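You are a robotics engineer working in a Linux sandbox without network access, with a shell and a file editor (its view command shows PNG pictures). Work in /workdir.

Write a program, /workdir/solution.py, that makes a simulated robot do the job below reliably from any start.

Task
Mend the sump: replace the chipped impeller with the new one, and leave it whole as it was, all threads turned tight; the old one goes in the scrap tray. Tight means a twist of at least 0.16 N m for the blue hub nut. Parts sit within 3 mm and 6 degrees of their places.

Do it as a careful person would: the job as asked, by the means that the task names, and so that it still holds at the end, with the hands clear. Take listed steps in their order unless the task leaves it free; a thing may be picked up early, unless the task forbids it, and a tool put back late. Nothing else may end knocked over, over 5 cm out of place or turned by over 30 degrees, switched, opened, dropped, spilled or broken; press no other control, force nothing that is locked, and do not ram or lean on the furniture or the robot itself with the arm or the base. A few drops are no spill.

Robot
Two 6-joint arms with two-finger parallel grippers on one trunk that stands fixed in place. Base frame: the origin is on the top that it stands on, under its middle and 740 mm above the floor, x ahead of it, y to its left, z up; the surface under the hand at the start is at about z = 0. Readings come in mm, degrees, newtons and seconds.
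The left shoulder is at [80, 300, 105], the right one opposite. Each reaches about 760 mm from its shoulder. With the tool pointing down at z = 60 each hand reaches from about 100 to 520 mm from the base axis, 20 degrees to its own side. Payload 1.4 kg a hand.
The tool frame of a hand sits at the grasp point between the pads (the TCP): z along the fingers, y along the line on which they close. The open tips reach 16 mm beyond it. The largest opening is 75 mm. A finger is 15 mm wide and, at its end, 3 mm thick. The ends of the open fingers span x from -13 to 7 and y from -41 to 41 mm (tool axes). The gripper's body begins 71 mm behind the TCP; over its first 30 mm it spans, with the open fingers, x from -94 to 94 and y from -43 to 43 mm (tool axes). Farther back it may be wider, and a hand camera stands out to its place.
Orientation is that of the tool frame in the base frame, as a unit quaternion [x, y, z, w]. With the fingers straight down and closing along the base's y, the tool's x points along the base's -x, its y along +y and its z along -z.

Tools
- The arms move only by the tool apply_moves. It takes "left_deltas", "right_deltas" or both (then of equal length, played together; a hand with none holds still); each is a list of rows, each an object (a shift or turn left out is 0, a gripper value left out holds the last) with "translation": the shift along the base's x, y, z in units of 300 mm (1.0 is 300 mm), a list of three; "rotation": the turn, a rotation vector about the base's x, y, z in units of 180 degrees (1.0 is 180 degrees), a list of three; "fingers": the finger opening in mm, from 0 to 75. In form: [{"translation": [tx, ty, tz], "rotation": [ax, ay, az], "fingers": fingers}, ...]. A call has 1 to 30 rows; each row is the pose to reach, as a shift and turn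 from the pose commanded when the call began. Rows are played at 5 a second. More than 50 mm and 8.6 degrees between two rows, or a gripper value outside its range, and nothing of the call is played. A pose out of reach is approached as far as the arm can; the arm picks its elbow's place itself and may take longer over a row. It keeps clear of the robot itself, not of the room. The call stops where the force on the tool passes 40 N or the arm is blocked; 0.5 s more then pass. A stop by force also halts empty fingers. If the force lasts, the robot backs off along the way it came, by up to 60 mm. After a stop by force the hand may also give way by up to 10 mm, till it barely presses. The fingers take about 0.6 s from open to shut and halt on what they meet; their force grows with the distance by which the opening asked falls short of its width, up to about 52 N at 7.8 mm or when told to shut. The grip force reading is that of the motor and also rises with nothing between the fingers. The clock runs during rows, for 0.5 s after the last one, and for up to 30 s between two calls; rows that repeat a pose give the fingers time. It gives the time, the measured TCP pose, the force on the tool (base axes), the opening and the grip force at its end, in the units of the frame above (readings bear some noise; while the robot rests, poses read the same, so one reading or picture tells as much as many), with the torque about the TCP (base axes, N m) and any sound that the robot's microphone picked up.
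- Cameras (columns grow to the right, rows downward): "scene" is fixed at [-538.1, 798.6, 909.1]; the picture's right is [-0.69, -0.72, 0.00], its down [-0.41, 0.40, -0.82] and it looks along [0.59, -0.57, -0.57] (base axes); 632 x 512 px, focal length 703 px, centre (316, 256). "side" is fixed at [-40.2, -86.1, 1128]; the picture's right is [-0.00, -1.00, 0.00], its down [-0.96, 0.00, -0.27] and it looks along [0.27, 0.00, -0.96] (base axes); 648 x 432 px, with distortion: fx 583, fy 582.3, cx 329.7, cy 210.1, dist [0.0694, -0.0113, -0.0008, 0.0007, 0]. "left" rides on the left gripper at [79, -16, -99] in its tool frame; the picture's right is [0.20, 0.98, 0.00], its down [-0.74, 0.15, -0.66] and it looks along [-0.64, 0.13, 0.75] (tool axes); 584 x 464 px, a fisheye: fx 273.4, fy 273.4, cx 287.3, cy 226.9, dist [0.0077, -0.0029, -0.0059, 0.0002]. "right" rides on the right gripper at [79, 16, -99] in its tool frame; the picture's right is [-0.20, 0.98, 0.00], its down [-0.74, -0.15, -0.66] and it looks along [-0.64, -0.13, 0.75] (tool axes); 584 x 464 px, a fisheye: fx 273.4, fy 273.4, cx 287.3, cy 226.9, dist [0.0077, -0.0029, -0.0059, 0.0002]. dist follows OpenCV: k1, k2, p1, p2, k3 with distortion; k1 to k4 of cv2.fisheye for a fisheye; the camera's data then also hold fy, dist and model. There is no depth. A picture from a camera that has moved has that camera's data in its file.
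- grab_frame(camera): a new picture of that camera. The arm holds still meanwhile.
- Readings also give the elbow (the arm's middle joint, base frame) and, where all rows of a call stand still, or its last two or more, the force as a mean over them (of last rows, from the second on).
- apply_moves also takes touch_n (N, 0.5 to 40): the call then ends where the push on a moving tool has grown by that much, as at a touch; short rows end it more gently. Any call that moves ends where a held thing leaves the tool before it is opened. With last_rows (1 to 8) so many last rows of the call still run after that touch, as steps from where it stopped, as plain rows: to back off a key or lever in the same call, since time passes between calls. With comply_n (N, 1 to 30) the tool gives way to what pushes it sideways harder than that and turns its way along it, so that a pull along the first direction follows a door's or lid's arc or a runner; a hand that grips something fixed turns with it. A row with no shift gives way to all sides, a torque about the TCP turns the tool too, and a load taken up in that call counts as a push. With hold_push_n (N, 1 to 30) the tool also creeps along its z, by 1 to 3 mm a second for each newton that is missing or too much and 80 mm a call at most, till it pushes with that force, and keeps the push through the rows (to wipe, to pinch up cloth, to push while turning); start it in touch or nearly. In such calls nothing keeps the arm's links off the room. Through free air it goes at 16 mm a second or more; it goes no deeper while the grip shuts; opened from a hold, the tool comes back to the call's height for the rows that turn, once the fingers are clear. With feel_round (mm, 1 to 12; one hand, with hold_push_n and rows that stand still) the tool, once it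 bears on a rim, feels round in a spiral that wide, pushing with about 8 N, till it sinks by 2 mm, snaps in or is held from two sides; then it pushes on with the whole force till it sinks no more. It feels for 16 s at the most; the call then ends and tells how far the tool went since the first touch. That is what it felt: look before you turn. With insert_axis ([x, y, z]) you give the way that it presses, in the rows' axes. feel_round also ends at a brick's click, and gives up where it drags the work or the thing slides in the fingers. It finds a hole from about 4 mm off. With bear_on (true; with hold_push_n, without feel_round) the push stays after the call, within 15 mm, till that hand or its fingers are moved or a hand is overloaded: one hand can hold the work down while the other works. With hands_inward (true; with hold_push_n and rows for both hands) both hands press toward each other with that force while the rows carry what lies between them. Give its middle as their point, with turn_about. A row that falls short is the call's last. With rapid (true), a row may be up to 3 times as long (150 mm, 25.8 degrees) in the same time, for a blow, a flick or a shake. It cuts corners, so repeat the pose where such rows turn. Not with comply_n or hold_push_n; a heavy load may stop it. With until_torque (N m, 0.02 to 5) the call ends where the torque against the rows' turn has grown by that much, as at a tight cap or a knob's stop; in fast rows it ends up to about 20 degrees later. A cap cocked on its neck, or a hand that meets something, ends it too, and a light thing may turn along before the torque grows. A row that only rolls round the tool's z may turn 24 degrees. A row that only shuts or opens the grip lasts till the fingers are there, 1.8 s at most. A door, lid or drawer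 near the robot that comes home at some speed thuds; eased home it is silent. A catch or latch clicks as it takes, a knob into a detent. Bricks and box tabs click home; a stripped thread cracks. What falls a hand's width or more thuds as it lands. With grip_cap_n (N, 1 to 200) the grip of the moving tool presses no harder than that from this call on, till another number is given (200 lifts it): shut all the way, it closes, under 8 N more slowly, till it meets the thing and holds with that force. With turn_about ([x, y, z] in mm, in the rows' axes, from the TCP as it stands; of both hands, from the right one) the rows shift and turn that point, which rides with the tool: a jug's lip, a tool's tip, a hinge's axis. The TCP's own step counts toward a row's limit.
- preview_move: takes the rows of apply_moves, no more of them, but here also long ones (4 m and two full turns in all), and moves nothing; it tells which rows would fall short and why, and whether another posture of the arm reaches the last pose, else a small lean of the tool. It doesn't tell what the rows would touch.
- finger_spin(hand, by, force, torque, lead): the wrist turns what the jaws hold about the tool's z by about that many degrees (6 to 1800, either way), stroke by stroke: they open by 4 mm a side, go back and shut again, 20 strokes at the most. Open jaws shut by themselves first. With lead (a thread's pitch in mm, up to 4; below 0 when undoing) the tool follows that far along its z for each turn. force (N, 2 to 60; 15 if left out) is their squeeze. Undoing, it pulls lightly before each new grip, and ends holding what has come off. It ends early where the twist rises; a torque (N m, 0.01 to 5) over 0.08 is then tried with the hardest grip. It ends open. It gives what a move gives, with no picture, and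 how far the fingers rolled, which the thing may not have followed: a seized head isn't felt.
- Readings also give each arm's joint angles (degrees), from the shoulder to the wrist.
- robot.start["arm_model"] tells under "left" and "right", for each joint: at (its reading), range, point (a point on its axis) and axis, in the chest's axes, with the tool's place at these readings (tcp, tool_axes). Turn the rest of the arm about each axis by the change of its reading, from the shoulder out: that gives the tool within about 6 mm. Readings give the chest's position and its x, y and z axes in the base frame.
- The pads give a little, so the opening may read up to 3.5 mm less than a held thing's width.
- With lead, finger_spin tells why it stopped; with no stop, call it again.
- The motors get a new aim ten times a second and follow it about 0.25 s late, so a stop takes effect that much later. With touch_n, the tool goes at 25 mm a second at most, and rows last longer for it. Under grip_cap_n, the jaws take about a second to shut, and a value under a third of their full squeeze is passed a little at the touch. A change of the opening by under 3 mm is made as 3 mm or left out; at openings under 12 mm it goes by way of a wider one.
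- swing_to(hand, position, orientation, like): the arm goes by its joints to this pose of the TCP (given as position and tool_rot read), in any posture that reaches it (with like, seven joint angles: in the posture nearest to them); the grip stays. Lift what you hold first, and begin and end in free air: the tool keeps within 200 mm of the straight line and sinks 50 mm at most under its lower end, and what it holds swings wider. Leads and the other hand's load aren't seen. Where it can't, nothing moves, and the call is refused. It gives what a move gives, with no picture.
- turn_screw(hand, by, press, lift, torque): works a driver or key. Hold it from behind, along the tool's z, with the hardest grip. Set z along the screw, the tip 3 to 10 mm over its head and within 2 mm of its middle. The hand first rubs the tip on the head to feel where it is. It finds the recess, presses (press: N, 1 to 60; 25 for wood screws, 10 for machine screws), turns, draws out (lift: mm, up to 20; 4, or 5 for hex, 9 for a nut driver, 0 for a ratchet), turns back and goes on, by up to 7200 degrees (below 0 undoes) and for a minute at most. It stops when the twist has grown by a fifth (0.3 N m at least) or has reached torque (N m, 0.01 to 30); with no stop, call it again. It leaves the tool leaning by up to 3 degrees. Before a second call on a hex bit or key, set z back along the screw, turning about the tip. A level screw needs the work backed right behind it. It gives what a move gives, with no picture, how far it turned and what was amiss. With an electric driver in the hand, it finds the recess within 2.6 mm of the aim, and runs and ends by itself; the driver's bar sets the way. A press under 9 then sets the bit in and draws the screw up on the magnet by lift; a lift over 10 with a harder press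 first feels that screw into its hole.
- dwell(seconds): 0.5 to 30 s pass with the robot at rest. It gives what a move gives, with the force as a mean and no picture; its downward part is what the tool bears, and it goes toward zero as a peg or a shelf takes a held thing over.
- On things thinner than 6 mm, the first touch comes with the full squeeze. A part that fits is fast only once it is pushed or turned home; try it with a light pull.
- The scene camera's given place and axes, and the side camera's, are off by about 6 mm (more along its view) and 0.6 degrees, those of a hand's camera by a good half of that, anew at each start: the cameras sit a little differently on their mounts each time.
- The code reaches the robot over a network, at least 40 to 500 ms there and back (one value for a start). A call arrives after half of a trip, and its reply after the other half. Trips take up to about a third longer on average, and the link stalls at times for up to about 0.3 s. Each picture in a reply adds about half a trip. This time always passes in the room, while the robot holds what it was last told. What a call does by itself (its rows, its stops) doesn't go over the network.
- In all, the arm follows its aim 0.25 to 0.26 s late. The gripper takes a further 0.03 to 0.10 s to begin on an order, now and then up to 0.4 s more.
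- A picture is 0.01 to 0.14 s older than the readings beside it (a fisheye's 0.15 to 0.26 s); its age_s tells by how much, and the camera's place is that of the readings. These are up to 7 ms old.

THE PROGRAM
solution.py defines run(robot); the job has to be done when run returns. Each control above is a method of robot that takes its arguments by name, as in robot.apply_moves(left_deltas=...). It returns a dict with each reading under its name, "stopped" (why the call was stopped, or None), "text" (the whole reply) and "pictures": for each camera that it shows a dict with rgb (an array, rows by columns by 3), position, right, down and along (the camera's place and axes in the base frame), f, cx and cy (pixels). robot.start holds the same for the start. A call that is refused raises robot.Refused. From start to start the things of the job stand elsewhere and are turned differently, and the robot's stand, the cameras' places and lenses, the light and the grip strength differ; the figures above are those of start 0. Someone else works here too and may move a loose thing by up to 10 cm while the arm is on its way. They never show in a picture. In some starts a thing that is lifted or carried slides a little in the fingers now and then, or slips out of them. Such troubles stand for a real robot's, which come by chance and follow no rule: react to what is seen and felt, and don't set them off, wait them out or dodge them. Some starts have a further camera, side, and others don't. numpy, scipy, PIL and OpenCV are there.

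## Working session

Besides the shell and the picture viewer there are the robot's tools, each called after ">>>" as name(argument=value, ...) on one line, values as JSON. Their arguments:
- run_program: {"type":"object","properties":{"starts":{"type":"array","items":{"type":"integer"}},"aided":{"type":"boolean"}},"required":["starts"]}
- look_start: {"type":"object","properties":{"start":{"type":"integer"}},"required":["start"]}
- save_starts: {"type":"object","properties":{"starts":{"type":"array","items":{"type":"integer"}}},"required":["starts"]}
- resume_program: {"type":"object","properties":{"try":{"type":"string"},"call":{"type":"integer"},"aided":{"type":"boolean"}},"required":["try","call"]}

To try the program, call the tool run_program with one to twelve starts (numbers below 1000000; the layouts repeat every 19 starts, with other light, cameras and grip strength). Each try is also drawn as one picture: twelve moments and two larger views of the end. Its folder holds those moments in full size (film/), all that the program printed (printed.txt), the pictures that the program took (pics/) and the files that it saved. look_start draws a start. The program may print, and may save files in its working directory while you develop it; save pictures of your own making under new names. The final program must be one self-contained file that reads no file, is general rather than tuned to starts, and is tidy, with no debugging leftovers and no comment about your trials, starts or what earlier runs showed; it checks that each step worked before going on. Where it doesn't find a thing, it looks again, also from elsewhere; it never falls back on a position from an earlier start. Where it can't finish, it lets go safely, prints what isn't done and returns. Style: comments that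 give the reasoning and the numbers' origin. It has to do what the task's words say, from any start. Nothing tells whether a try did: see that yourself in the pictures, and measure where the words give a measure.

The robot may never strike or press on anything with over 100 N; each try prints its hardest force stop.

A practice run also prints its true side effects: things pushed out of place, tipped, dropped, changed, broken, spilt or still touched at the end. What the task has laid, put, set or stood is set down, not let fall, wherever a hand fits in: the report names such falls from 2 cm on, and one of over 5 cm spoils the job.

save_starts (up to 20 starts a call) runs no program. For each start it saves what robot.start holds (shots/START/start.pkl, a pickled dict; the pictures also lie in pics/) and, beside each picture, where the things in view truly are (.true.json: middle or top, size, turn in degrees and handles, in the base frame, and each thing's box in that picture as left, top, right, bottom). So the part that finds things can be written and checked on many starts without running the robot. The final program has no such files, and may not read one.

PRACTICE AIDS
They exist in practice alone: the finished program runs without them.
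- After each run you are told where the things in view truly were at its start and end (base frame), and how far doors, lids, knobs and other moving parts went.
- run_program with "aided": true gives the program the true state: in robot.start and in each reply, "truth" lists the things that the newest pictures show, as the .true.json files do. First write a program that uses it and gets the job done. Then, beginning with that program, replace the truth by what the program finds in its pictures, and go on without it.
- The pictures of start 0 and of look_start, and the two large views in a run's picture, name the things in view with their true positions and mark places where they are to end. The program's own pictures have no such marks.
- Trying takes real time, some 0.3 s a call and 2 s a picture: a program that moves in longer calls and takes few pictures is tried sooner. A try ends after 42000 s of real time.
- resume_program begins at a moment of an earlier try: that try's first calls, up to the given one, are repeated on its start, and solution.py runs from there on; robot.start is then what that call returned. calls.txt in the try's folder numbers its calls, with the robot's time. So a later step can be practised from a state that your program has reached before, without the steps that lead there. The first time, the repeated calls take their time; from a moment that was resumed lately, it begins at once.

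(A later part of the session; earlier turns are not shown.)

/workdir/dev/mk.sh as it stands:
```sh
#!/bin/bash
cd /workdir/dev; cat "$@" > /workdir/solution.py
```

```bash
cd /workdir/src; cat p7_job.py; cat dev.py; cat mk.sh
```

```text
# ---------------------------------------------------------------------------------------------
# The job
# ---------------------------------------------------------------------------------------------

PITCH = 1.75  # of the nut's thread
NUT_GRIP = 26  # the pads then slip at about 0.5 N m, which spares the thread
TIGHT = 0.38  # N m as read: the 0.16 asked for, 0.1 of the wrist's friction, and a reserve
# Where a part is aimed, try by try. The holes leave 0.7 mm of play, and the pictures are about
# as good as that.
ASIDES = np.vstack([np.zeros((2, 3)), 1.1 * heading(np.arange(0, 360, 90)),
                    2 * heading(np.arange(45, 360, 90))])
MISHAPS = 15  # so many steps may go wrong before the job is given up


class Job:
    def __init__(self, robot):
        self.bench = Bench(robot)
        self.hands = [Hand(self.bench, name) for name in ('left', 'right')]
        self.planner = Planner(self.bench, self.hands)
        self.begun = self.tight = self.done = False
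        self.undone = 0  # the nut's turn from where it was tight

    # What comes next

    def left_to_do(self):
        """The parts that are not yet where they are to end, in the order of their steps."""
        bench = self.bench
        order = [bench.old, bench.new, bench.screen, bench.arm, bench.nut]
        while order and order[0].state == ('scrapped' if order[0] is bench.old else 'seated'):
            if order.pop(0) is bench.nut and not self.tight:
                return [bench.nut]
        return order

    def advance(self):
        """Takes the next step. The state of things alone tells which, also after a mishap."""
        bench, to_do = self.bench, self.left_to_do()
        full = [hand for hand in self.hands if hand.held]
        lost = [part for part in bench.parts if part.state == 'lost']
        in_the_way = [part for part in to_do[1:] if part.aboard]
        if not self.begun:
            self.begin()
        elif full:
            self.empty(full[0])
        elif lost:
            self.search(lost[0])
        elif in_the_way:
            self.take_off(in_the_way[-1])
        elif not to_do:
            self.finish()
        elif to_do[0] is bench.old:
            self.scrap(bench.old)
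        else:
            self.put_on(to_do[0])

    # Looking round

    def lookout(self, hand, bearing=-15, out=220, roll=0):
        """A pose high over the bench, by default the hand's rest. Angles count inward."""
        bearing, roll = -hand.side * bearing, -hand.side * roll
        return pointing(hand.foot + heading(bearing) * out + (0, 0, 185), bearing + roll)

    def over(self, hand, place):
        """A pose from which the hand has a free view of a place."""
        bearing, out = hand.polar(place)
        return pointing(hand.foot + heading(bearing) * np.clip(out - 30, 170, 400) + (0, 0, 175),
                        bearing)

    def make_way(self, but=None):
        for hand in self.hands:
            rest = self.lookout(hand)
            if hand is not but and np.linalg.norm(step(hand.pose, rest)[:3]) > 30:
                hand.travel(rest)

    def survey(self):
        """Both hands look all over the bench. This calibrates them, too."""
        views = []
        for hand in self.hands:
            self.make_way(hand)
            seen = []
            for post in (10, 260, 25), (50, 250, 0), (85, 190, -35), (30, 180, -40), (-15, 220, 0):
                hand.travel(self.lookout(hand, *post), fingers=75)
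                view = hand.look()
                seen += [view] if view.sighted or len(hand.sightings) >= 3 else []
            if len(hand.sightings) < 3:
                raise Mishap(f'the {hand.name} hand has not seen the sump')
            hand.wood = wood_in(seen)
            for view in seen:
                view.compare_with(hand.wood)
            views += seen
        self.bench.chart(views)
        for part in self.bench.parts:
            if part.state == 'lost' or part.state == 'loose' and not part.aboard:
                if not self.bench.find(part, views):
                    part.state = 'lost'

    def begin(self):
        for hand in self.hands:
            hand.slide(self.lookout(hand), pace=30)
        self.survey()
        self.planner.find_berths()
        self.begun = True

    def search(self, part):
        """Finds a part that is not where it was: it may have been moved, or have fallen."""
        place = part.pose[:3, 3]
        hand = min(self.hands, key=lambda hand: hand.polar(place)[1])
        self.make_way(hand)
        views = []
        for aside in (0, 0, 0), (-70, 70, 0), (-70, -70, 0):
            hand.travel(self.over(hand, place + aside), fingers=75)
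            views.append(hand.look())
            if self.bench.find(part, views, within=160):
                return
        self.survey()
        if part.state == 'lost':
            raise GiveUp(f'the {part.name} is nowhere to be seen')

    def locate(self, part, view):
        """Takes the pose of a part that is at rest from a close view."""
        if not part.aboard:
            found = self.bench.find(part, [view], within=130)
        elif found := (pose := self.bench.inspect(part, view)) is not None:
            off = step(part.seat, pose)
            if part.state == 'seated' and part is not self.bench.nut and off[2] < 3:
                pose = upright(part.seat[:3, 3], yaw_of(pose))  # its seat holds it truer than that
            part.pose = pose
        if not found:
            part.state = 'lost'
            raise Mishap(f'the {part.name} is not where it was')

    # Taking and setting down

    def reach_for(self, part, goal):
        """Brings open fingers round a part's hub, ready to take it to the goal (or any place)."""
        for _ in range(4):
            self.make_way()
            way = goal is not None and self.planner.carry(part, [(0, goal)])
            way = way or self.planner.carry(part, self.planner.places_for(part))
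            if not way:
                raise Mishap(f'neither hand can take the {part.name}')
            hand, before = way.hand, part.pose
            tool = part.pose @ inverse(way.grip)
            hand.travel(raised(tool, 165 - tool[2, 3] if part.aboard else 65), fingers=75)
            self.locate(part, hand.look())
            change = step(before, part.pose)
            if np.linalg.norm(change[:3]) < 15 and np.linalg.norm(change[3:]) < 10:
                tool = part.pose @ inverse(way.grip)
                hand.slide(raised(tool, 25), fingers=part.hub + GAP)
                hand.settle(raised(tool, 20), 2)
                hand.slide(tool)
                hand.settle(tool, 0.8)
                return way
        raise Mishap(f'the {part.name} does not stay in one place')

    def pick_up(self, part, way):
        hand = way.hand
        if part.state != 'seated':
            hand.take(part)
        elif part is self.bench.nut:
            self.undo_nut(way)
        else:
            hand.take(part)
            if part.reach < 50:
                self.pull_off(hand)
        self.lift(hand)

    def pull_off(self, hand):
        """An impeller is a push fit, which takes 5 to about 25 N."""
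        rest, start = hand.aim, hand.pose
        for force in range(6, 40, 3):
            hand.press(rest, force)
            if step(start, hand.pose)[2] > 6:
                return hand.relax()
        raise Mishap(f'the {hand.held.name} does not come off')

    def lift(self, hand):
        part, pose = hand.held, hand.held_pose
        top = raised(hand.pose, self.planner.lift_from(part, pose))
        hand.slide(top, pace=10)
        hand.settle(top, 2)
        if step(hand.pose, top)[2] > 4:
            raise Mishap(f'the {part.name} sticks')
        hand.look()

    def set_down(self, hand, pose, state):
        part = hand.held
        hand.travel(raised(hand.carrying(pose), 50))
        hand.look()
        hand.slide(raised(hand.carrying(pose), 16))
        hand.settle(raised(hand.carrying(pose), 12), 3)
        if hand.lower(hand.carrying(pose)) > 9:
            self.bench.mark(part.distance(MAP, pose) < 0, False)
            raise Mishap(f'something is in the way of the {part.name}')
        hand.relax()
        hand.let_go(state)
        hand.slide(raised(hand.pose, 65), fingers=part.hub + GAP)

    def park(self, hand, pose):
        part = hand.held
        self.set_down(hand, pose, 'loose')
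        hand.set_fingers(75)
        self.locate(part, hand.look())

    def empty(self, hand):
        """Frees a hand after a mishap. What is fast stays; else it is set down on bare table."""
        part = hand.held
        if on_sump(hand.held_pose) and self.planner.lift_from(part, hand.held_pose) > 3:
            if not hand.comes_up():
                home = part is self.bench.nut or step(part.seat, hand.held_pose)[2] < 3
                hand.let_go('seated' if home else 'loose')
                return self.withdraw(hand)
        self.lift(hand)
        self.park(hand, self.planner.drop_off(hand))

    def withdraw(self, hand):
        """Takes the open hand straight up from the sump."""
        hand.slide(raised(hand.pose, 165 - hand.pose[2, 3]))
        hand.set_fingers(75)

    # The nut

    def stroke(self, tool, start, end):
        """The poses of a tool as it turns about the post, at the height that the nut now has."""
        angles = np.linspace(start, end, 2 + int(abs(end - start) / 7.6))[1:]
        return [upright((0, 0, self.undone * PITCH / 360), angle) @ tool for angle in angles]

    def regrip(self, hand, tool, start, end, force):
        """Turns the open hand back, and takes the nut anew."""
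        poses = self.stroke(tool, start, end)
        hand.follow(poses)
        hand.settle(poses[-1], 1.2)
        self.bench.nut.pose = raised(self.bench.nut.seat, self.undone * PITCH / 360)
        hand.take(self.bench.nut, force)

    def wrench(self, way, pose):
        """The tool's pose at the anticlockwise end of its strokes, were the nut right down."""
        return upright(self.bench.nut.seat[:3, 3], yaw_of(pose)) @ inverse(way.grip)

    def undo_nut(self, way):
        hand, nut = way.hand, self.bench.nut
        tool, self.tight = self.wrench(way, nut.pose), False
        while self.undone < 3600:  # the stud has under seven turns of thread
            self.regrip(hand, tool, 0, -STROKE, GRIP)
            self.undone += STROKE
            turn = self.stroke(tool, -STROKE, 0)
            # Towards the stroke's end the hand pulls, so that a free nut comes up at once.
            hand.follow([raised(pose, pull) for pose, pull in zip(turn, np.linspace(0, 10, len(turn)))])
            if step(turn[-1], hand.pose)[2] > 6:
                return
            hand.follow(turn[-1:])
            hand.let_go('seated')
        raise GiveUp('the nut does not come off')

    def start_nut(self, hand, goal):
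        """Sets the nut on the stud and gives it a stroke; True if the thread has taken it."""
        hand.lower(hand.carrying(goal))
        hand.relax()
        hand.set_fingers(0, NUT_GRIP)
        self.undone = (goal[2, 3] - self.bench.nut.seat[2, 3]) * 360 / PITCH - STROKE
        tool = hand.carrying(upright(self.bench.nut.seat[:3, 3], yaw_of(goal)))
        hand.follow(self.stroke(raised(tool, -4), 0, -STROKE))
        if not hand.comes_up():
            return True
        hand.follow(self.stroke(raised(tool, 12), -STROKE, 0))
        hand.set_fingers(0)
        return False

    def tighten_nut(self, hand, tool, start):
        """Screws the nut down; the open hand stands at the angle start of its stroke."""
        while self.undone > -600:
            self.regrip(hand, tool, start, 0, NUT_GRIP)
            self.undone -= STROKE
            turn, start = self.stroke(raised(tool, -2), 0, -STROKE), -STROKE
            twist = 0
            if not hand.follow(turn, until_torque=0.12):
                # The twist has begun to rise: on by 3 degrees at a time, to the thread's stop.
                for angle in np.arange(wrapped(yaw_of(hand.pose) - yaw_of(turn[-1])), 0, -3):
                    hand.follow([upright((0, 0, 0), angle) @ turn[-1]])
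                    if (twist := abs(hand.reading('torque')[2])) > TIGHT:
                        hand.relax()
                        break
            hand.let_go('seated')
            if twist > TIGHT:
                return
        raise Mishap('the nut does not draw tight')

    # Fitting the other parts

    def slip_on(self, hand, goal):
        """Lowers the screen or the spray arm over the post; False if it stands on its shoulder."""
        part = hand.held
        if hand.lower(hand.carrying(raised(goal, -5))) > 3:
            return False
        if hand.lower(hand.carrying(upright(part.seat[:3, 3], yaw_of(goal)))) > 3:
            raise Mishap(f'the {part.name} sticks on the post')
        return True

    def snap_on(self, hand, goal):
        """Presses the impeller onto its shaft; True if it then withstands a light pull."""
        hand.lower(hand.carrying(goal))
        hand.relax()
        rest = hand.aim
        for force in range(6, 34, 3):
            hand.press(rest, -force)
            if self.bench.heard('snap'):
                break
        hand.play([rest])
        return not hand.comes_up()

    def fit(self, hand, yaw):
        """Brings the held part over its seat, lines it up by sight, and puts it home."""
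        part, bench = hand.held, self.bench
        mouth, put_home = {bench.nut: (STUD_TOP - 1, self.start_nut),
                           bench.new: (part.seat[2, 3] + 1, self.snap_on)
                           }.get(part, (POST_TOP, self.slip_on))
        entry = upright((*part.seat[:2, 3], mouth), yaw)
        top = raised(entry, max(self.planner.lift_from(part, entry), 14))
        hand.travel(hand.carrying(raised(top, 4)))
        hand.look()
        hand.settle(hand.carrying(top), 2)
        for aside in ASIDES:
            goal = frame(aside) @ entry
            hand.slide(hand.carrying(raised(goal, 10)), pace=8)
            hand.settle(hand.carrying(raised(goal, 8)), 1)
            if not hand.look().held_seen or hand.joints_for(hand.carrying(raised(goal, 2)), 1) is None:
                raise Mishap(f'the {part.name} sits askew in the fingers')
            for height in 8, 5, 2.5:
                hand.settle(hand.carrying(raised(goal, height)), 0.4)
            if put_home(hand, goal):
                hand.relax()
                return hand.let_go('seated')
        raise Mishap(f'the {part.name} does not go home')

    # The steps

    def take_off(self, part):
        berth = None
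        if part in self.planner.berths:  # something may have been put there in the meantime
            self.make_way()
            berth = self.planner.berths[part]
            hand = min(self.hands, key=lambda hand: hand.polar(berth[:3, 3])[1])
            hand.travel(self.over(hand, berth[:3, 3]), fingers=75)
            if not self.bench.is_free(part, berth, hand.look()):
                self.planner.find_berths()
                raise Mishap(f'the place for the {part.name} is taken')
        way = self.reach_for(part, berth)
        self.pick_up(part, way)
        self.planner.berths.pop(part, None)
        self.park(way.hand, way.goal)

    def fetch(self, part, goal):
        """Picks a part up for its goal. If no hand reaches both, it is first moved nearer."""
        way = self.reach_for(part, goal)
        self.pick_up(part, way)
        if np.linalg.norm(step(way.goal, goal)[:3]) > 1:
            self.park(way.hand, way.goal)
            raise Mishap(f'the {part.name} had to be set down on the way')
        return way

    def scrap(self, part):
        bench = self.bench
        way = self.fetch(part, raised(bench.tray.pose, 4))
        hand = way.hand
        hand.travel(self.over(hand, bench.tray.pose[:3, 3]))
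        self.locate(bench.tray, hand.look())
        self.set_down(hand, upright((*bench.tray.pose[:2, 3], 4), yaw_of(way.goal)), 'scrapped')
        hand.set_fingers(75)
        hand.look()

    def put_on(self, part):
        nut = self.bench.nut
        if part is nut and nut.state == 'seated':  # on its thread, but not yet tight
            way = self.reach_for(nut, nut.seat)
            self.tighten_nut(way.hand, self.wrench(way, nut.pose), 0)
        else:
            way = self.fetch(part, part.seat)
            self.fit(way.hand, yaw_of(way.goal))
            if part is nut:
                self.tighten_nut(way.hand, self.wrench(way, way.goal), -STROKE)
        self.withdraw(way.hand)
        self.locate(part, way.hand.look())
        if step(part.seat, part.pose)[2] > 2.5:
            if part is nut:  # tight too early: it is cocked on its thread
                return self.take_off(nut)
            part.state = 'loose'
            raise Mishap(f'the {part.name} is not down in its seat')
        self.tight = part is nut

    def finish(self):
        self.make_way()
        self.done = True


def run(robot):
    job = Job(robot)
    try:
        for _ in range(MISHAPS):
            try:
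                while not job.done:
                    job.advance()
                return
            except (Mishap, robot.Refused) as mishap:
                print(f'Trying again: {mishap}')
        raise GiveUp('too much went wrong')
    except GiveUp as reason:
        print(f'Given up: {reason}')


# ---- development hooks (not part of the final program) ----
import pickle, time, traceback
np.set_printoptions(suppress=True, linewidth=250, precision=2)
_log = open('log.txt', 'w', buffering=1)
def log(*a): print(*a, file=_log)
_moves = []
_t0 = time.time(); _previews = [0]
class _Kill(Exception): pass
def _guard():
    if time.time() - _t0 > 2700 or _previews[0] > 1500: raise _Kill('dev guard')
_call = Bench.call
def _logged_call(self, control, **kw):
    r = _call(self, control, **kw); self.ncall = getattr(self, 'ncall', 0) + 1
    extra = [l for l in r['text'].split('\n') if not (l.startswith(('left_', 'right_', 'chest', 't:', 'head pan', 'stops so far')) or 'joints allow' in l)]
    if extra: log('   !!', r['t'], [e.split('; the commanded')[0].split('(the readings')[0] for e in extra])
    _guard()
    return r
Bench.call = _logged_call
_play = Hand.play
def _logged_play(self, aims, *a, **kw):
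    q0, a0 = self.joints, self.aim
    try: return _play(self, aims, *a, **kw)
    finally:
        import sys
        f = sys._getframe(1); names = []
        while f and len(names) < 3:
            if not f.f_code.co_name.startswith(('_', '<', 'follow')): names.append(f.f_code.co_name)
            f = f.f_back
        T = self.pose; r = self.bench.reply
        hp = (T @ self.in_hand) if self.held else None
        tr = [(t['centre'], t['yaw'], t['tilt']) for t in r.get('truth') or [] if self.held and 'centre' in t and t['name'].endswith(self.held.name)]
        log(f"{r['t']:.0f}", self.name[0], '<'.join(names), T[:3, 3].round(1), f'yaw {yaw_of(T):.0f} tilt {180-slant_of(T):.1f}', 'F', self.reading('wrist_force'), 'T', self.reading('torque'), 'w', self.opening,
            '' if hp is None else f'part {hp[:3,3].round(1)} sl {slant_of(hp):.1f}', *tr)
        _moves.append(dict(hand=self.name, t=r['t'], by=names, q0=q0, a0=a0, aims=np.array(aims), aim=self.aim, q=self.joints, F=self.reading('wrist_force'), T=self.reading('torque'), p=self.reading('position'), held=self.held and self.held.name, stopped=r['stopped']))
Hand.play = _logged_play
_fit = Match.fit
_fits = []
def _logged_fit(self, *a, **kw):
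    p0 = self.pose; _fit(self, *a, **kw)
    _fits.append(f'{getattr(self.shape, "__name__", "?")}:{self.share:.2f}/{self.count} d{step(p0, self.pose).round(1)}'); return self
Match.fit = _logged_fit
_vinit = View.__init__
def _v(self, pic): _vinit(self, pic); self.pic = pic
View.__init__ = _v
_look = Hand.look; _n = [0]
def _logged_look(self):
    _n[0] += 1; before = dict(offsets=self.offsets.copy(), origin=self.origin.copy(), in_hand=self.in_hand, n=len(self.sightings))
    if _fits: log('     fits', *_fits); _fits.clear()
    v = _look(self)
    pic = dict(v.pic); pic['rgb'] = cv2.imencode('.png', np.asarray(pic['rgb']))[1]
    pickle.dump(dict(pic=pic, hand=self.name, q=self.joints, w=self.opening, mount=self.mount, eye=v.eye, before=before, offsets=self.offsets, origin=self.origin, sighted=v.sighted,
                     sighting=self.sightings[-1] if v.sighted else None, held=self.held and self.held.name, in_hand=self.in_hand, wood=self.wood, truth=self.bench.reply.get('truth'),
                     parts={p.name: (p.state, p.pose) for p in self.bench.parts}), open(f'look_{_n[0]:03d}.pkl', 'wb'))
    log(f'  LOOK {_n[0]}', self.name[0], v.sighted, *_fits, 'S', self.origin.round(1), '' if not self.held else f'inhand {self.in_hand[:3,3].round(1)}'); _fits.clear()
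    return v
Hand.look = _logged_look
_run = run
def run(robot):
    t0 = time.time()
    try: _run(robot)
    except Exception: log(traceback.format_exc()); print(traceback.format_exc()[-600:])
    pickle.dump((_moves, {k: robot.start[k] for k in ('arm_model', 'chest position', 'chest axes') if k in robot.start}), open('moves.pkl', 'wb'))
    log('real', time.time() - t0, 'cpu', time.process_time())
_carry = Planner.carry
def _logged_carry(self, part, goals):
    t = time.process_time(); w = _carry(self, part, goals)
    if w is None: log('  PLAN', part.name, None); return w
    T0, T1 = part.pose @ inverse(w.grip), w.goal @ inverse(w.grip)
    log('  PLAN', part.name, w.hand.name, f'cost {w.cost:.1f} from', part.pose[:3, 3].round(), 'to', w.goal[:3, 3].round(), f'yaws {yaw_of(T0):.0f} {yaw_of(T1):.0f} tilt {180 - slant_of(T0):.0f} cpu {time.process_time() - t:.1f}')
    return w
Planner.carry = _logged_carry
_find = Bench.find
def _logged_find(self, part, views, **kw):
    ok = _find(self, part, views, **kw); log('  FIND', part.name, ok, part.pose[:3, 3].round(1), f'yaw {yaw_of(part.pose):.1f}', *_fits[-2:]); _fits.clear(); return ok
Bench.find = _logged_find
_allows = Hand.allows
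def _logged_allows(self, pose):
    _previews[0] += 1; _guard(); ok = _allows(self, pose)
    if not ok: log('  refused', self.name, pose[:3, 3].round(), f'yaw {yaw_of(pose):.0f}')
    return ok
Hand.allows = _logged_allows
_inspect = Bench.inspect
def _logged_inspect(self, part, view):
    n = len(_fits); p = _inspect(self, part, view); best = max(_fits[n:], key=lambda f: int(f.split('/')[1].split()[0])); del _fits[n:]
    log('  INSPECT', part.name, None if p is None else step(part.seat, p).round(1), best); return p
Bench.inspect = _logged_inspect
_see_held = Hand.see_held
def _logged_see_held(self, view):
    n = len(_fits); ok = _see_held(self, view); best = max(_fits[n:], key=lambda f: int(f.split('/')[1].split()[0])); _fits[n:] = [best]; return ok
Hand.see_held = _logged_see_held
def _traced(name):
    f = getattr(Job, name)
    def g(self, *a, **kw):
        log(f"STEP {self.bench.reply['t']:.0f} c{getattr(self.bench, 'ncall', 0)}", name, *[x.name for x in a if hasattr(x, 'name')])
        r = f(self, *a, **kw)
        if name in ('snap_on', 'slip_on', 'start_nut'): log('STEP   ->', r)
        return r
    setattr(Job, name, g)
for _name in 'begin empty search take_off scrap put_on finish snap_on slip_on start_nut tighten_nut'.split(): _traced(_name)
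_advance = Job.advance
def _logged_advance(self):
    try: _advance(self)
    except Exception as e: log(f"STEP {self.bench.reply['t']:.0f} !!!!", type(e).__name__, e); raise
Job.advance = _logged_advance
#!/bin/bash
cd /workdir/src; cat p[0-9]*.py "$@" > /workdir/solution.py; python3 -m py_compile /workdir/solution.py
```

```bash
cd /workdir
ls runs | tail -15; cat dev/l.py; for s in 10 14; do echo == $s; grep STEP runs/025_start$s/log.txt; done; ls runs/025_start10 | head -20
```

```text
024_start10
024_start13
024_start3
025_start0
025_start1
025_start10
025_start11
025_start12
025_start13
025_start14
025_start16
025_start17
025_start18
025_start3
025_start4
import sys,re
# compact log: dev/l.py run from_t to_t [regex-to-drop]
f=sys.argv[1]; a=float(sys.argv[2]); b=float(sys.argv[3]); drop=sys.argv[4] if len(sys.argv)>4 else '^$'
t=0
for l in open(f'/workdir/runs/{f}/log.txt'):
    m=re.match(r'(\d+) ',l)
    if m: t=int(m.group(1))
    l=re.sub(r"'stops so far[^']*',? ?|'head pan[^']*',? ?",'',l)
    if re.search(r'!! \S+ \[\]',l): continue
    if a<=t<=b and not re.search(drop,l):
        l=re.sub(r'<(run|take_off|put_on|g|advance)\b','',l.rstrip()); l=re.sub(r'\[ +','[',l); l=re.sub(r' +',' ',l); l=re.sub(r'\.0\b','',l); l=re.sub(r' T \[\S+ \S+ (\S+?) ?\]',r' Tz \1',l)
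        print(l[:230])
== 10
STEP 0 c0 begin
STEP 48 c22 take_off hub nut
STEP 415 !!!! Mishap the right hand was stopped
STEP 415 c149 empty right
STEP 423 !!!! Mishap the hub nut sticks
STEP 423 c158 empty right
STEP 445 c172 take_off spray arm
STEP 494 c198 take_off filter screen
STEP 553 c236 scrap chipped impeller
STEP 595 c263 put_on new impeller
STEP 648 c303 snap_on right
STEP   -> True
STEP 666 c320 put_on filter screen
STEP 685 !!!! Mishap the filter screen slipped out of the left hand
STEP 685 c330 search filter screen
STEP 689 c332 put_on filter screen
STEP 753 c387 slip_on left
STEP   -> True
STEP 764 c396 put_on spray arm
STEP 824 c438 slip_on right
STEP   -> True
STEP 834 c447 put_on hub nut
STEP 878 c480 start_nut right
STEP   -> True
STEP 890 c489 tighten_nut right
STEP 1137 c583 finish
== 14
STEP 0 c0 begin
STEP 50 c22 take_off hub nut
STEP 333 c146 take_off spray arm
STEP 384 c169 take_off filter screen
STEP 432 c195 scrap chipped impeller
STEP 479 c222 put_on new impeller
STEP 519 !!!! Mishap the new impeller sits askew in the fingers
STEP 519 c248 empty left
STEP 524 !!!! Mishap the left hand was stopped
STEP 524 c252 put_on new impeller
STEP 589 c302 snap_on left
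STEP 594 !!!! Mishap the left hand was stopped
STEP 594 c307 empty left
STEP 603 c313 put_on new impeller
STEP 606 !!!! Mishap the left hand was stopped
STEP 606 c314 put_on new impeller
STEP 674 c368 snap_on left
STEP 678 !!!! Mishap the left hand was stopped
STEP 678 c371 empty left
STEP 682 !!!! Mishap the left hand was stopped
STEP 682 c375 put_on new impeller
STEP 696 !!!! Mishap the new impeller is not where it was
STEP 696 c378 search new impeller
STEP 756 !!!! GiveUp the new impeller is nowhere to be seen
calls.txt
film
film.png
log.txt
look_001.pkl
look_002.pkl
look_003.pkl
look_004.pkl
look_005.pkl
look_006.pkl
look_007.pkl
look_008.pkl
look_009.pkl
look_010.pkl
look_011.pkl
look_012.pkl
look_013.pkl
look_014.pkl
look_015.pkl
look_016.pkl
```

```bash
cd /workdir; python3 dev/l.py 025_start10 666 700; echo; python3 dev/l.py 025_start10 395 445
```

```text
670 r travel<make_way<reach_for [28.2 -270.8 179.2] yaw -15 tilt 3.5 F [1.6 -0.6 1.2] Tz -0.04 w 74.5
 PLAN filter screen left cost 8.7 from [96. 221. -1.] to [0. 0. 72.] yaws -30 -75 tilt 9 cpu 0.6
675 l travel<reach_for<fetch [97. 220. 92.6] yaw -30 tilt 9.6 F [1.5 0.6 2.3] Tz 0.02 w 74.9
 LOOK 38 l True shape:0.94/119 d[-1.2 0. -0.9 0.1 0.1 -0.2] S [211.2 -90.9 0.3]
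 FIND filter screen True [95.7 220.9 -1.7] yaw 44.7 screen_shape:0.97/103 d[-0.3 -1.1 -1.7 -0.2 0.3 -0. ]
678 l slide<reach_for<fetch [95.3 221.6 48.4] yaw -30 tilt 9.4 F [0. -1.1 1.5] Tz -0.01 w 50.9
679 l settle<reach_for<fetch [94.1 221.9 42.7] yaw -30 tilt 9.1 F [-2.6 2.5 1. ] Tz -0.05 w 50.9
680 l slide<reach_for<fetch [95.7 221.5 22.2] yaw -30 tilt 9.2 F [-0.2 -0.1 1.1] Tz 0.01 w 50.9
681 l settle<reach_for<fetch [95. 221.3 20.8] yaw -30 tilt 9 F [0.1 -1.1 1. ] Tz -0.02 w 50.9
682 l set_fingers<take<pick_up [94.6 221.8 20.4] yaw -30 tilt 8.8 F [1.4 -0.2 1.3] Tz -0.01 w 36.5
684 l slide<lift<pick_up [92.6 223.3 46.7] yaw -30 tilt 7.8 F [-0.8 0.6 -2. ] Tz -0.01 w 36.9 part [93.5 222.8 24.6] sl 1 ([326, 133, 11], -46, 0)
 !! 685.3 ['stopped in row 1 (left hand): the held thing left the tool; the commanded pose is now the measured one']
685 l settle<lift<pick_up [93.6 223. 50.8] yaw -30 tilt 8.3 F [-0.8 -0.7 0.9] Tz 0. w 0
STEP 685 !!!! Mishap the filter screen slipped out of the left hand
STEP 685 c330 search filter screen
687 l travel<search [67.8 242. 174.3] yaw -34 tilt 0.1 F [0.3 1.1 0.3] Tz 0.06 w 74.9
 LOOK 39 l True shape:0.94/210 d[-0.4 0.4 -0.9 0.1 0.2 -0.1] S [210.5 -91.8 -0.9]
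 FIND filter screen True [94.2 224.2 -1.7] yaw 44.6 screen_shape:0.99/105 d[1.2 -0.8 -1.7 0.1 0.2 -0. ]
STEP 689 c332 put_on filter screen
692 l travel<make_way<reach_for [61.4 449.2 186. ] yaw 14 tilt 0.7 F [2.9 0.6 1.8] Tz -0.07 w 74.9
 PLAN filter screen left cost 8.7 from [94. 224. -2.] to [0. 0. 72.] yaws -30 -75 tilt 9 cpu 0.7
697 l travel<reach_for<fetch [91.3 224.4 88.9] yaw -30 tilt 9.4 F [1.1 0.1 3. ] Tz 0.03 w 74.9
 LOOK 40 l True shape:0.96/123 d[-1.2 -0.3 -0.4 0. -0. -0.1] S [211.6 -90.8 0.6]
 FIND filter screen True [93.2 223.7 -1.5] yaw 44.6 screen_shape:0.97/101 d[0.2 -1.3 -1.5 -0.2 0.3 -0. ]
700 l slide<reach_for<fetch [93.1 223.9 47.1] yaw -30 tilt 9.3 F [0.6 -0.2 0.9] Tz 0.03 w 50.9

396 r undo_nut<pick_up [2.4 -0.2 154.6] yaw 104 tilt 0.6 F [0.3 1.7 0.7] Tz -0.05 w 32.7 part [2.2 -0.1 133. ] sl 0.8 ([236, -88, 142], 20, 1)
396 r slide<lift<pick_up [3.7 -0.9 153.7] yaw 104 tilt 0.8 F [0. 3.4 2.5] Tz -0.01 w 32.7 part [3.4 -0.9 132.1] sl 0.9 ([236, -89, 141], 20, 1)
 LOOK 13 r True nut_shape:0.92/34 d[0.2 -0.1 -0.2 0. 0.2 0. ] shape:1.00/188 d[0.6 -1. 0.1 -0. 0.1 -0.1] S [234.7 -86.5 2.6] inhand [-1. -0.1 23.4]
404 r travel<set_down<park [-104.4 149.5 75.8] yaw -45 tilt 0.3 F [1. 1.2 1. ] Tz 0.03 w 32.7 part [-103.8 148.7 52.3] sl 0.2 ([133, 56, 59], -129, 1)
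 LOOK 14 r False nut_shape:0.86/32 d[2.1 -0.1 -3.8 0.1 0.1 0. ] shape:1.00/8 d[1.3 0.5 0.8 -0. 0.1 0.3] S [235.1 -87.2 0.9] inhand [-1.5 -0.2 24.7]
406 r slide<set_down<park [-104. 152.2 49. ] yaw -45 tilt 1.7 F [0.1 0.7 5.1] Tz -0.03 w 32.7 part [-102.3 150.7 24.3] sl 0.8 ([135, 59, 32], -129, 3)
407 r settle<set_down<park [-102.1 152.2 45.7] yaw -46 tilt 3.3 F [0.9 1.7 10.2] Tz -0.13 w 32.7 part [-99.8 150.6 21.1] sl 2.2 ([137, 59, 29], -130, 5)
408 r settle<set_down<park [-102.6 152.7 45.9] yaw -45 tilt 3.3 F [1.1 2.2 11.8] Tz -0.09 w 32.7 part [-100.3 151.2 21.3] sl 2.3 ([137, 59, 28], -130, 5)
409 r settle<set_down<park [-100.8 152.1 44.9] yaw -46 tilt 3.3 F [-1.4 -2.3 14.2] Tz -0.29 w 32.7 part [-98.5 150.5 20.3] sl 2.2 ([138, 59, 28], -130, 5)
410 r settle<set_down<park [-100.4 152.5 44.9] yaw -46 tilt 3.2 F [-1.7 -1.1 17. ] Tz -0.42 w 32.7 part [-98.1 150.9 20.4] sl 2.2 ([138, 59, 28], -130, 5)
411 r settle<set_down<park [-100.9 153. 45.1] yaw -46 tilt 3.1 F [-2.1 -4.4 19.7] Tz -0.44 w 32.7 part [-98.6 151.5 20.5] sl 2.1 ([138, 60, 29], -130, 4)
412 r settle<set_down<park [-101.1 153. 45.1] yaw -46 tilt 3 F [-1.9 -5.7 21.3] Tz -0.49 w 32.7 part [-99. 151.6 20.5] sl 2 ([139, 60, 29], -130, 4)
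413 r settle<set_down<park [-101.6 152.2 43. ] yaw -46 tilt 2.2 F [-2.6 -5.8 25.3] Tz -0.69 w 32.7 part [-99.8 150.7 18.4] sl 1.1 ([138, 60, 30], -130, 4)
414 r settle<set_down<park [-102.3 152.1 41.8] yaw -45 tilt 2.3 F [-1.8 -5.3 24.9] Tz -0.62 w 32.7 part [-100.5 150.5 17.2] sl 1 ([138, 60, 30], -130, 4)
 !! 415 ['stopped in row 3 (right hand): the force on the tool passed its limit at 41 N (the readings are from after the stop); the commanded pose is now the measured one']
415 r slide<lower<set_down [-98.1 147.6 44.9] yaw -46 tilt 4.4 F [0.3 -1.1 1.1] Tz 0.02 w 32.7 part [-95.3 145.9 20.4] sl 3.2 ([141, 54, 28], -130, 5)
STEP 415 !!!! Mishap the right hand was stopped
STEP 415 c149 empty right
416 r slide<lift<empty [-103.6 148. 42.8] yaw -45 tilt 3.3 F [-2.8 -7.2 22.5] Tz -0.46 w 32.7 part [-101.5 146. 18.3] sl 1.7 ([139, 55, 28], -130, 5)
417 r settle<lift<empty [-102.1 147.6 44.4] yaw -46 tilt 3.3 F [-2.1 -6.8 20. ] Tz -0.52 w 32.7 part [-100. 145.5 19.8] sl 1.8 ([138, 54, 28], -130, 5)
418 r settle<lift<empty [-102.5 147.9 45.1] yaw -45 tilt 3.3 F [-0.4 -1.6 17.8] Tz -0.42 w 32.7 part [-100.3 146. 20.6] sl 1.9 ([138, 54, 28], -129, 5)
419 r settle<lift<empty [-101.5 147.2 45.1] yaw -45 tilt 3.4 F [-1.8 -1.8 13.5] Tz -0.35 w 32.7 part [-99.3 145.2 20.5] sl 1.9 ([138, 54, 28], -129, 5)
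420 r settle<lift<empty [-100.3 146.5 45.1] yaw -45 tilt 3.4 F [-1.3 -3.2 11.2] Tz -0.28 w 32.7 part [-98.2 144.5 20.5] sl 1.9 ([138, 54, 28], -129, 5)
421 r settle<lift<empty [-102. 147.6 46.1] yaw -45 tilt 3.3 F [0.7 -1.5 8. ] Tz -0.17 w 32.7 part [-99.8 145.6 21.6] sl 1.9 ([138, 54, 28], -129, 5)
422 r settle<lift<empty [-101.4 147.4 46.1] yaw -45 tilt 3.3 F [-0.9 -1.9 5.1] Tz -0.08 w 32.7 part [-99.2 145.5 21.6] sl 1.9 ([138, 54, 28], -129, 5)
422 r settle<lift<empty [-110.1 148.9 47.6] yaw -45 tilt 0.9 F [1.5 1.3 2.1] Tz -0.04 w 32.7 part [-109.2 147.3 22.9] sl 1.1 ([128, 56, 30], -129, 2)
423 r settle<lift<empty [-107.7 146.6 47. ] yaw -45 tilt 2.1 F [-0.5 -3.4 -2.3] Tz -0.04 w 32.7 part [-106.2 144.7 22.4] sl 0.5 ([130, 54, 29], -129, 3)
STEP 423 !!!! Mishap the hub nut sticks
STEP 423 c158 empty right
424 r slide<lift<empty [-106.9 147.1 52.7] yaw -45 tilt 2.1 F [0.2 -0.3 -1.3] Tz 0.01 w 32.7 part [-105.5 145.1 28. ] sl 0.5 ([130, 54, 34], -129, 3)
425 r settle<lift<empty [-107.6 147.1 53.9] yaw -45 tilt 2.2 F [-0.6 0.2 -1.7] Tz -0.01 w 32.7 part [-106.1 145.1 29.3] sl 0.6 ([130, 54, 36], -129, 3)
 LOOK 15 r False nut_shape:0.84/31 d[2.3 0.1 -4. -0.1 -0.3 -0. ] shape:1.00/8 d[-2. 1.8 3.4 -0. -0.2 0.4] S [235.2 -87.2 0.8] inhand [-0.9 -0. 23.7]
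 refused right [-150. 43. 24.] yaw 90
 refused right [-151. 43. 24.] yaw 75
433 r travel<set_down<park [69.4 -153.4 77. ] yaw 60 tilt 3.6 F [1. 1.3 -0.3] Tz -0.07 w 32.7 part [71. -153.6 53.3] sl 4.6 ([305, -242, 65], -23, 4)
 LOOK 16 r True nut_shape:1.00/37 d[1.2 0.2 -1.4 -0. -1.4 -0. ] shape:0.94/131 d[-0.6 -0.2 -1.1 -0.2 0.1 -0.1] S [233.7 -86.2 1.6] inhand [-0.3 0.1 22.4]
436 r slide<set_down<park [71.3 -151.2 40.8] yaw 60 tilt 2.6 F [1.3 0.5 1.8] Tz 0. w 32.7 part [72.4 -150.7 18.5] sl 2.2 ([305, -241, 28], -22, 5)
437 r settle<set_down<park [72.6 -152.2 37. ] yaw 60 tilt 2.4 F [-0.9 -0.4 0. ] Tz -0.06 w 32.7 part [73.3 -151.2 14.7] sl 0.5 ([306, -241, 24], -23, 6)
438 r settle<set_down<park [72.4 -152. 33.6] yaw 60 tilt 1.9 F [-1.7 0.2 -0.2] Tz -0.01 w 32.7 part [72.9 -151. 11.3] sl 0.6 ([306, -241, 21], -23, 5)
439 r slide<lower<set_down [77.8 -150.8 23.9] yaw 60 tilt 2.8 F [0.8 2.7 6.2] Tz -0.03 w 32.7 part [78.4 -149.6 1.5] sl 0.3 ([312, -240, 12], -23, 5)
440 r relax<set_down<park [78.3 -151.3 24.1] yaw 60 tilt 2.7 F [-5.1 -2. -1. ] Tz 0.03 w 32.7 part [78.8 -150. 1.8] sl 0.5 ([312, -241, 12], -23, 5)
441 r set_fingers<let_go<set_down [79.3 -151.9 24.1] yaw 60 tilt 2.9 F [-2.3 -1. 1. ] Tz -0.03 w 46.7
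443 r slide<set_down<park [80.1 -152.2 87.1] yaw 60 tilt 3.1 F [0. 0.1 -2.8] Tz 0.02 w 46.7
444 r set_fingers<park<empty [80.1 -152.2 87.5] yaw 60 tilt 3.2 F [0.3 0. -1.2] Tz 0. w 74.5
 LOOK 17 r True shape:0.92/140 d[-1.5 0.4 -0.2 -0.2 0.1 0.2] S [234.4 -85.7 2.6]
 FIND hub nut True [78.9 -152.1 -1.3] yaw 74.9 nut_shape:0.93/56 d[0.9 0.9 -1.3 0. -0.1 -0. ]
STEP 445 c172 take_off spray arm
```

```bash
cd /workdir; python3 dev/l.py 025_start14 479 530
```

```text
482 r travel<make_way<reach_for [-17.6 -417.1 181.3] yaw -15 tilt 5.6 F [1.2 0.6 0.3] Tz 0.02 w 74.7
 refused left [-114. 172. 24.] yaw -30
 refused left [-114. 172. 24.] yaw -30
 refused left [-114. 172. 24.] yaw -45
 refused left [-114. 172. 24.] yaw -45
 PLAN new impeller left cost 5.3 from [-114. 172. -2.] to [0. -46. 47.] yaws -15 -90 tilt 0 cpu 0.2
487 l travel<reach_for<fetch [-113.7 173.9 90.1] yaw -15 tilt 0.3 F [2.3 0.3 1.7] Tz 0.02 w 75
 LOOK 31 l True shape:0.89/146 d[-0.7 -0.6 -1.5 0.3 0.2 -0.1] S [271.5 56.5 1.7]
 FIND new impeller True [-112.4 172.2 -1. ] yaw -0 shape:0.88/58 d[1.6 1.2 -1. -0.4 0. -0. ]
490 l slide<reach_for<fetch [-113.2 172.1 49.7] yaw -15 tilt 0.3 F [2.3 -1.7 2.2] Tz -0.03 w 33.1
491 l settle<reach_for<fetch [-113.9 172.2 46.2] yaw -15 tilt 0.1 F [-2.6 4.1 -1.7] Tz -0.05 w 29.1
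492 l slide<reach_for<fetch [-111.3 171.2 25.8] yaw -15 tilt 0.2 F [-2. -1.9 2. ] Tz 0.05 w 29.1
493 l settle<reach_for<fetch [-111.8 171.5 25.4] yaw -15 tilt 0.1 F [-0.3 -2.8 4.6] Tz 0.04 w 29.1
494 l settle<reach_for<fetch [-111.6 171.5 25.6] yaw -15 tilt 0.2 F [-2.6 -0.9 0.3] Tz 0.1 w 29.1
495 l settle<reach_for<fetch [-111.9 172.2 25.3] yaw -15 tilt 0.2 F [-0.8 0.2 3.2] Tz -0.04 w 28.9
497 l set_fingers<take<pick_up [-111.8 172.4 25.3] yaw -15 tilt 0.1 F [1.4 -1. 3.6] Tz 0.01 w 14.6
498 l slide<lift<pick_up [-115.2 174.1 51.9] yaw -15 tilt 0.7 F [-0.9 0.9 -1.3] Tz -0.01 w 14.8 part [-116.1 174.4 25.6] sl 0.8 ([167, 233, 37], -55, 1)
499 l settle<lift<pick_up [-111.7 172.5 54.9] yaw -15 tilt 0.4 F [0.3 0.7 -1.6] Tz -0.01 w 14.6 part [-112.2 172.5 28.6] sl 0.2 ([170, 232, 40], -55, 0)
 LOOK 32 l True shape:0.69/31 d[1.4 -0. -4.2 -0. 0.4 -0. ] shape:0.93/139 d[0.7 1.2 -0.6 0.3 0.2 0.3] S [271.9 57.4 1.1] inhand [2.6 0. 23. ]
506 l travel<fit [2.2 -48.6 113.7] yaw -90 tilt 0.8 F [1.4 -1.2 2.8] Tz 0.02 w 14.6 part [2.4 -45.8 90.6] sl 0.8 ([286, 15, 97], -129, 2)
 LOOK 33 l True shape:0.77/34 d[-0.1 -0. 0.2 0.1 0.5 -0. ] shape:0.93/103 d[-0.6 -0.7 1. 0. 0.1 0.1] S [271.4 57.1 2.9] inhand [2.5 -0. 23.3]
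508 l settle<fit [0.6 -46.9 105.6] yaw -90 tilt 1.2 F [-1.2 2.4 -1.9] Tz 0.03 w 14.6 part [0.6 -43.9 82.4] sl 1 ([285, 16, 91], -129, 2)
510 l slide<fit [0.4 -49. 84.6] yaw -91 tilt 0.1 F [2.5 -5.2 3.6] Tz 0.03 w 14.6 part [0.5 -46.5 61.3] sl 0.2 ([285, 14, 70], -130, 1)
511 l settle<fit [1.2 -48.5 83.8] yaw -90 tilt 0.2 F [1.4 -1.5 4.9] Tz -0.02 w 14.6 part [1.2 -45.9 60.5] sl 0.2 ([285, 14, 70], -130, 1)
512 l settle<fit [0.2 -48.7 83.8] yaw -91 tilt 0.5 F [2.2 -3.1 6.7] Tz 0.02 w 14.6 part [0.3 -46.3 60.5] sl 0.7 ([285, 14, 70], -130, 0)
513 l settle<fit [0.1 -48.7 83.8] yaw -90 tilt 0.5 F [0.3 -0.6 5.5] Tz -0.05 w 14.6 part [0.3 -46.3 60.5] sl 0.7 ([285, 14, 70], -130, 0)
514 l settle<fit [-0.1 -49.2 83.4] yaw -90 tilt 0.3 F [-1.5 2.7 5.6] Tz -0.03 w 14.6 part [0. -46.8 60.1] sl 0.5 ([285, 14, 70], -130, 1)
514 l settle<fit [0.7 -48.5 83.3] yaw -90 tilt 0.4 F [-1.8 2.4 6. ] Tz -0.04 w 14.6 part [0.8 -46. 60. ] sl 0.5 ([285, 14, 70], -129, 1)
516 l settle<fit [0.5 -48.7 83.1] yaw -90 tilt 0.3 F [-2.2 2. 7.6] Tz 0.04 w 14.6 part [0.6 -46.2 59.8] sl 0.4 ([285, 14, 70], -129, 1)
516 l settle<fit [1. -48.3 82.8] yaw -90 tilt 0.3 F [2.4 -5.4 11.7] Tz 0.01 w 14.6 part [1.1 -45.8 59.5] sl 0.5 ([285, 14, 70], -129, 1)
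517 l settle<fit [0.3 -48.8 82.8] yaw -90 tilt 0.2 F [0.3 0.5 10.1] Tz 0.03 w 14.6 part [0.3 -46.4 59.5] sl 0.4 ([285, 14, 70], -129, 1)
 LOOK 34 l True shape:0.50/22 d[-1. -0. 1.5 0.1 0.8 0. ] shape:0.88/96 d[-1.5 -1.2 -0.8 -0.2 0.2 0. ] S [270.6 58.5 2.4] inhand [2.5 -0. 23.3]
STEP 519 !!!! Mishap the new impeller sits askew in the fingers
STEP 519 c248 empty left
520 l relax<comes_up<empty [1.2 -48.3 83.7] yaw -90 tilt 0.2 F [0.1 -0.6 10.8] Tz -0.04 w 14.6 part [1.3 -45.9 60.5] sl 0.4 ([285, 14, 70], -129, 1)
521 l comes_up<empty [1.7 -47.9 84. ] yaw -90 tilt 0.6 F [-3.7 5.2 4.1] Tz 0.02 w 14.6 part [1.6 -45.2 60.8] sl 0.3 ([285, 14, 70], -129, 1)
522 l comes_up<empty [1.7 -48. 83.6] yaw -90 tilt 0.2 F [2.9 -6. 12.5] Tz 0. w 14.6 part [1.7 -45.4 60.3] sl 0.3 ([285, 14, 70], -129, 1)
 !! 523.5 ["left hand out of reach, approached as far as the arm can: row 1 (row 1: the arm can't take that pose from this posture; short by 0 mm and 3 degrees)"]
524 l set_fingers<let_go<empty [1.7 -48. 84.1] yaw -90 tilt 0.5 F [0.8 0.1 0.7] Tz -0.03 w 28.7
STEP 524 !!!! Mishap the left hand was stopped
STEP 524 c252 put_on new impeller
529 l travel<make_way<reach_for [3.8 297.8 139.9] yaw 14 tilt 1.3 F [0.5 -0.5 0.6] Tz -0.02 w 28.7
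 PLAN new impeller left cost 4.8 from [2. -45. 60.] to [0. -46. 47.] yaws -60 -90 tilt 0 cpu 0.1
```

```bash
cd /workdir; grep -n "PLAN\|INSPECT" runs/025_start10/log.txt | head -12; cat dev/ov.py | head -40; ls runs/025_start10/film runs/025_start10/pics | head -40
```

```text
27:  PLAN spray arm right cost 13.4 from [ 0.  0. 94.] to [  15. -405.    0.] yaws 90 -45 tilt 0 cpu 12.0
28:  PLAN filter screen left cost 10.0 from [ 0.  0. 72.] to [ 90. 225.   0.] yaws -75 -30 tilt 9 cpu 1.6
138:  PLAN hub nut right cost 9.7 from [  0.   0. 115.] to [-105.  150.    0.] yaws 105 75 tilt 0 cpu 3.6
143:  PLAN hub nut right cost 6.6 from [  0.   0. 115.] to [-105.  150.    0.] yaws 105 75 tilt 0 cpu 0.3
146:  INSPECT hub nut [-0.3 -0.5 -0.1 -0.  -0.  -0. ] nut_shape:0.92/55 d[-0.3 -0.5  0.9 -0.  -0.  -0. ]
332:  PLAN spray arm right cost 6.6 from [ 0.  0. 94.] to [  15. -405.    0.] yaws 90 -45 tilt 0 cpu 0.9
337:  INSPECT spray arm [-0.3  0.  -0.2  0.4  1.2 -3.2] spray_arm_shape:0.78/69 d[-0.3  0.  -2.2  0.4  1.2  0.3]
387:  PLAN filter screen left cost 6.0 from [ 0.  0. 72.] to [ 90. 225.   0.] yaws -75 -30 tilt 9 cpu 0.3
393:  INSPECT filter screen [0.1 0.  0.1 0.1 0.3 0. ] screen_shape:1.00/80 d[0.1 0.  2.1 0.1 0.3 0. ]
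460:  PLAN chipped impeller right cost 5.1 from [  0. -46.  47.] to [   4. -236.    4.] yaws 15 -3 tilt 0 cpu 0.1
465:  INSPECT chipped impeller [ 1.5 -0.1 -3.3 -0.  -0.3 -0. ] shape:0.95/63 d[ 1.5 -0.1 -3.3 -0.  -0.3 -0. ]
518:  PLAN new impeller right cost 4.4 from [-75. 218.  -3.] to [  0. -46.  47.] yaws 45 15 tilt 0 cpu 0.2
exec(open('/workdir/src/off.py').read())
def setup(v,st=0):
    b=Bench(FakeRobot(st))
    for p in b.parts: p.state,p.pose=v.e['parts'][p.name]
    held=[p for p in b.parts if p.name==v.e['held']]
    v.mask0=v.mask
    if held: v.mask=v.covered(v.mask,held[0].solids,inverse(v.e['mount'])@v.e['in_hand'])
    return b,(held[0] if held else None)
if __name__=='__main__':
    ims=[]
    for f in sys.argv[1:]:
        r,n=f.split(':'); v=load_view(f'/workdir/runs/{r}/look_{int(n):03d}.pkl'); b,h=setup(v)
        m=Match(v,v.eye,b.shape,np.eye(4),v.mask); im=draw(m,sc=1.5)
        if h: draw(Match(v,v.e['mount'],h.shape,v.e['in_hand'],v.mask0),im,sc=1.5)
        print(f,step(camera_mount(v.hand),v.e['mount']),v.e['offsets'],v.e['origin']); ims.append(im)
    mont(ims,2)
runs/025_start10/film:
00_0s.png
01_38s.png
02_85s.png
03_125s.png
04_178s.png
05_262s.png
06_404s.png
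07_557s.png
08_687s.png
09_804s.png
10_992s.png
11_1141s.png

runs/025_start10/pics:
000_left.json
000_left.png
000_right.json
000_right.png
000_scene.json
000_scene.png
000_side.json
000_side.png
006_left.json
006_left.png
010_left.json
010_left.png
013_left.json
013_left.png
017_left.json
017_left.png
021_left.json
021_left.png
024_right.json
024_right.png
028_right.json
028_right.png
032_right.json
032_right.png
035_right.json
```

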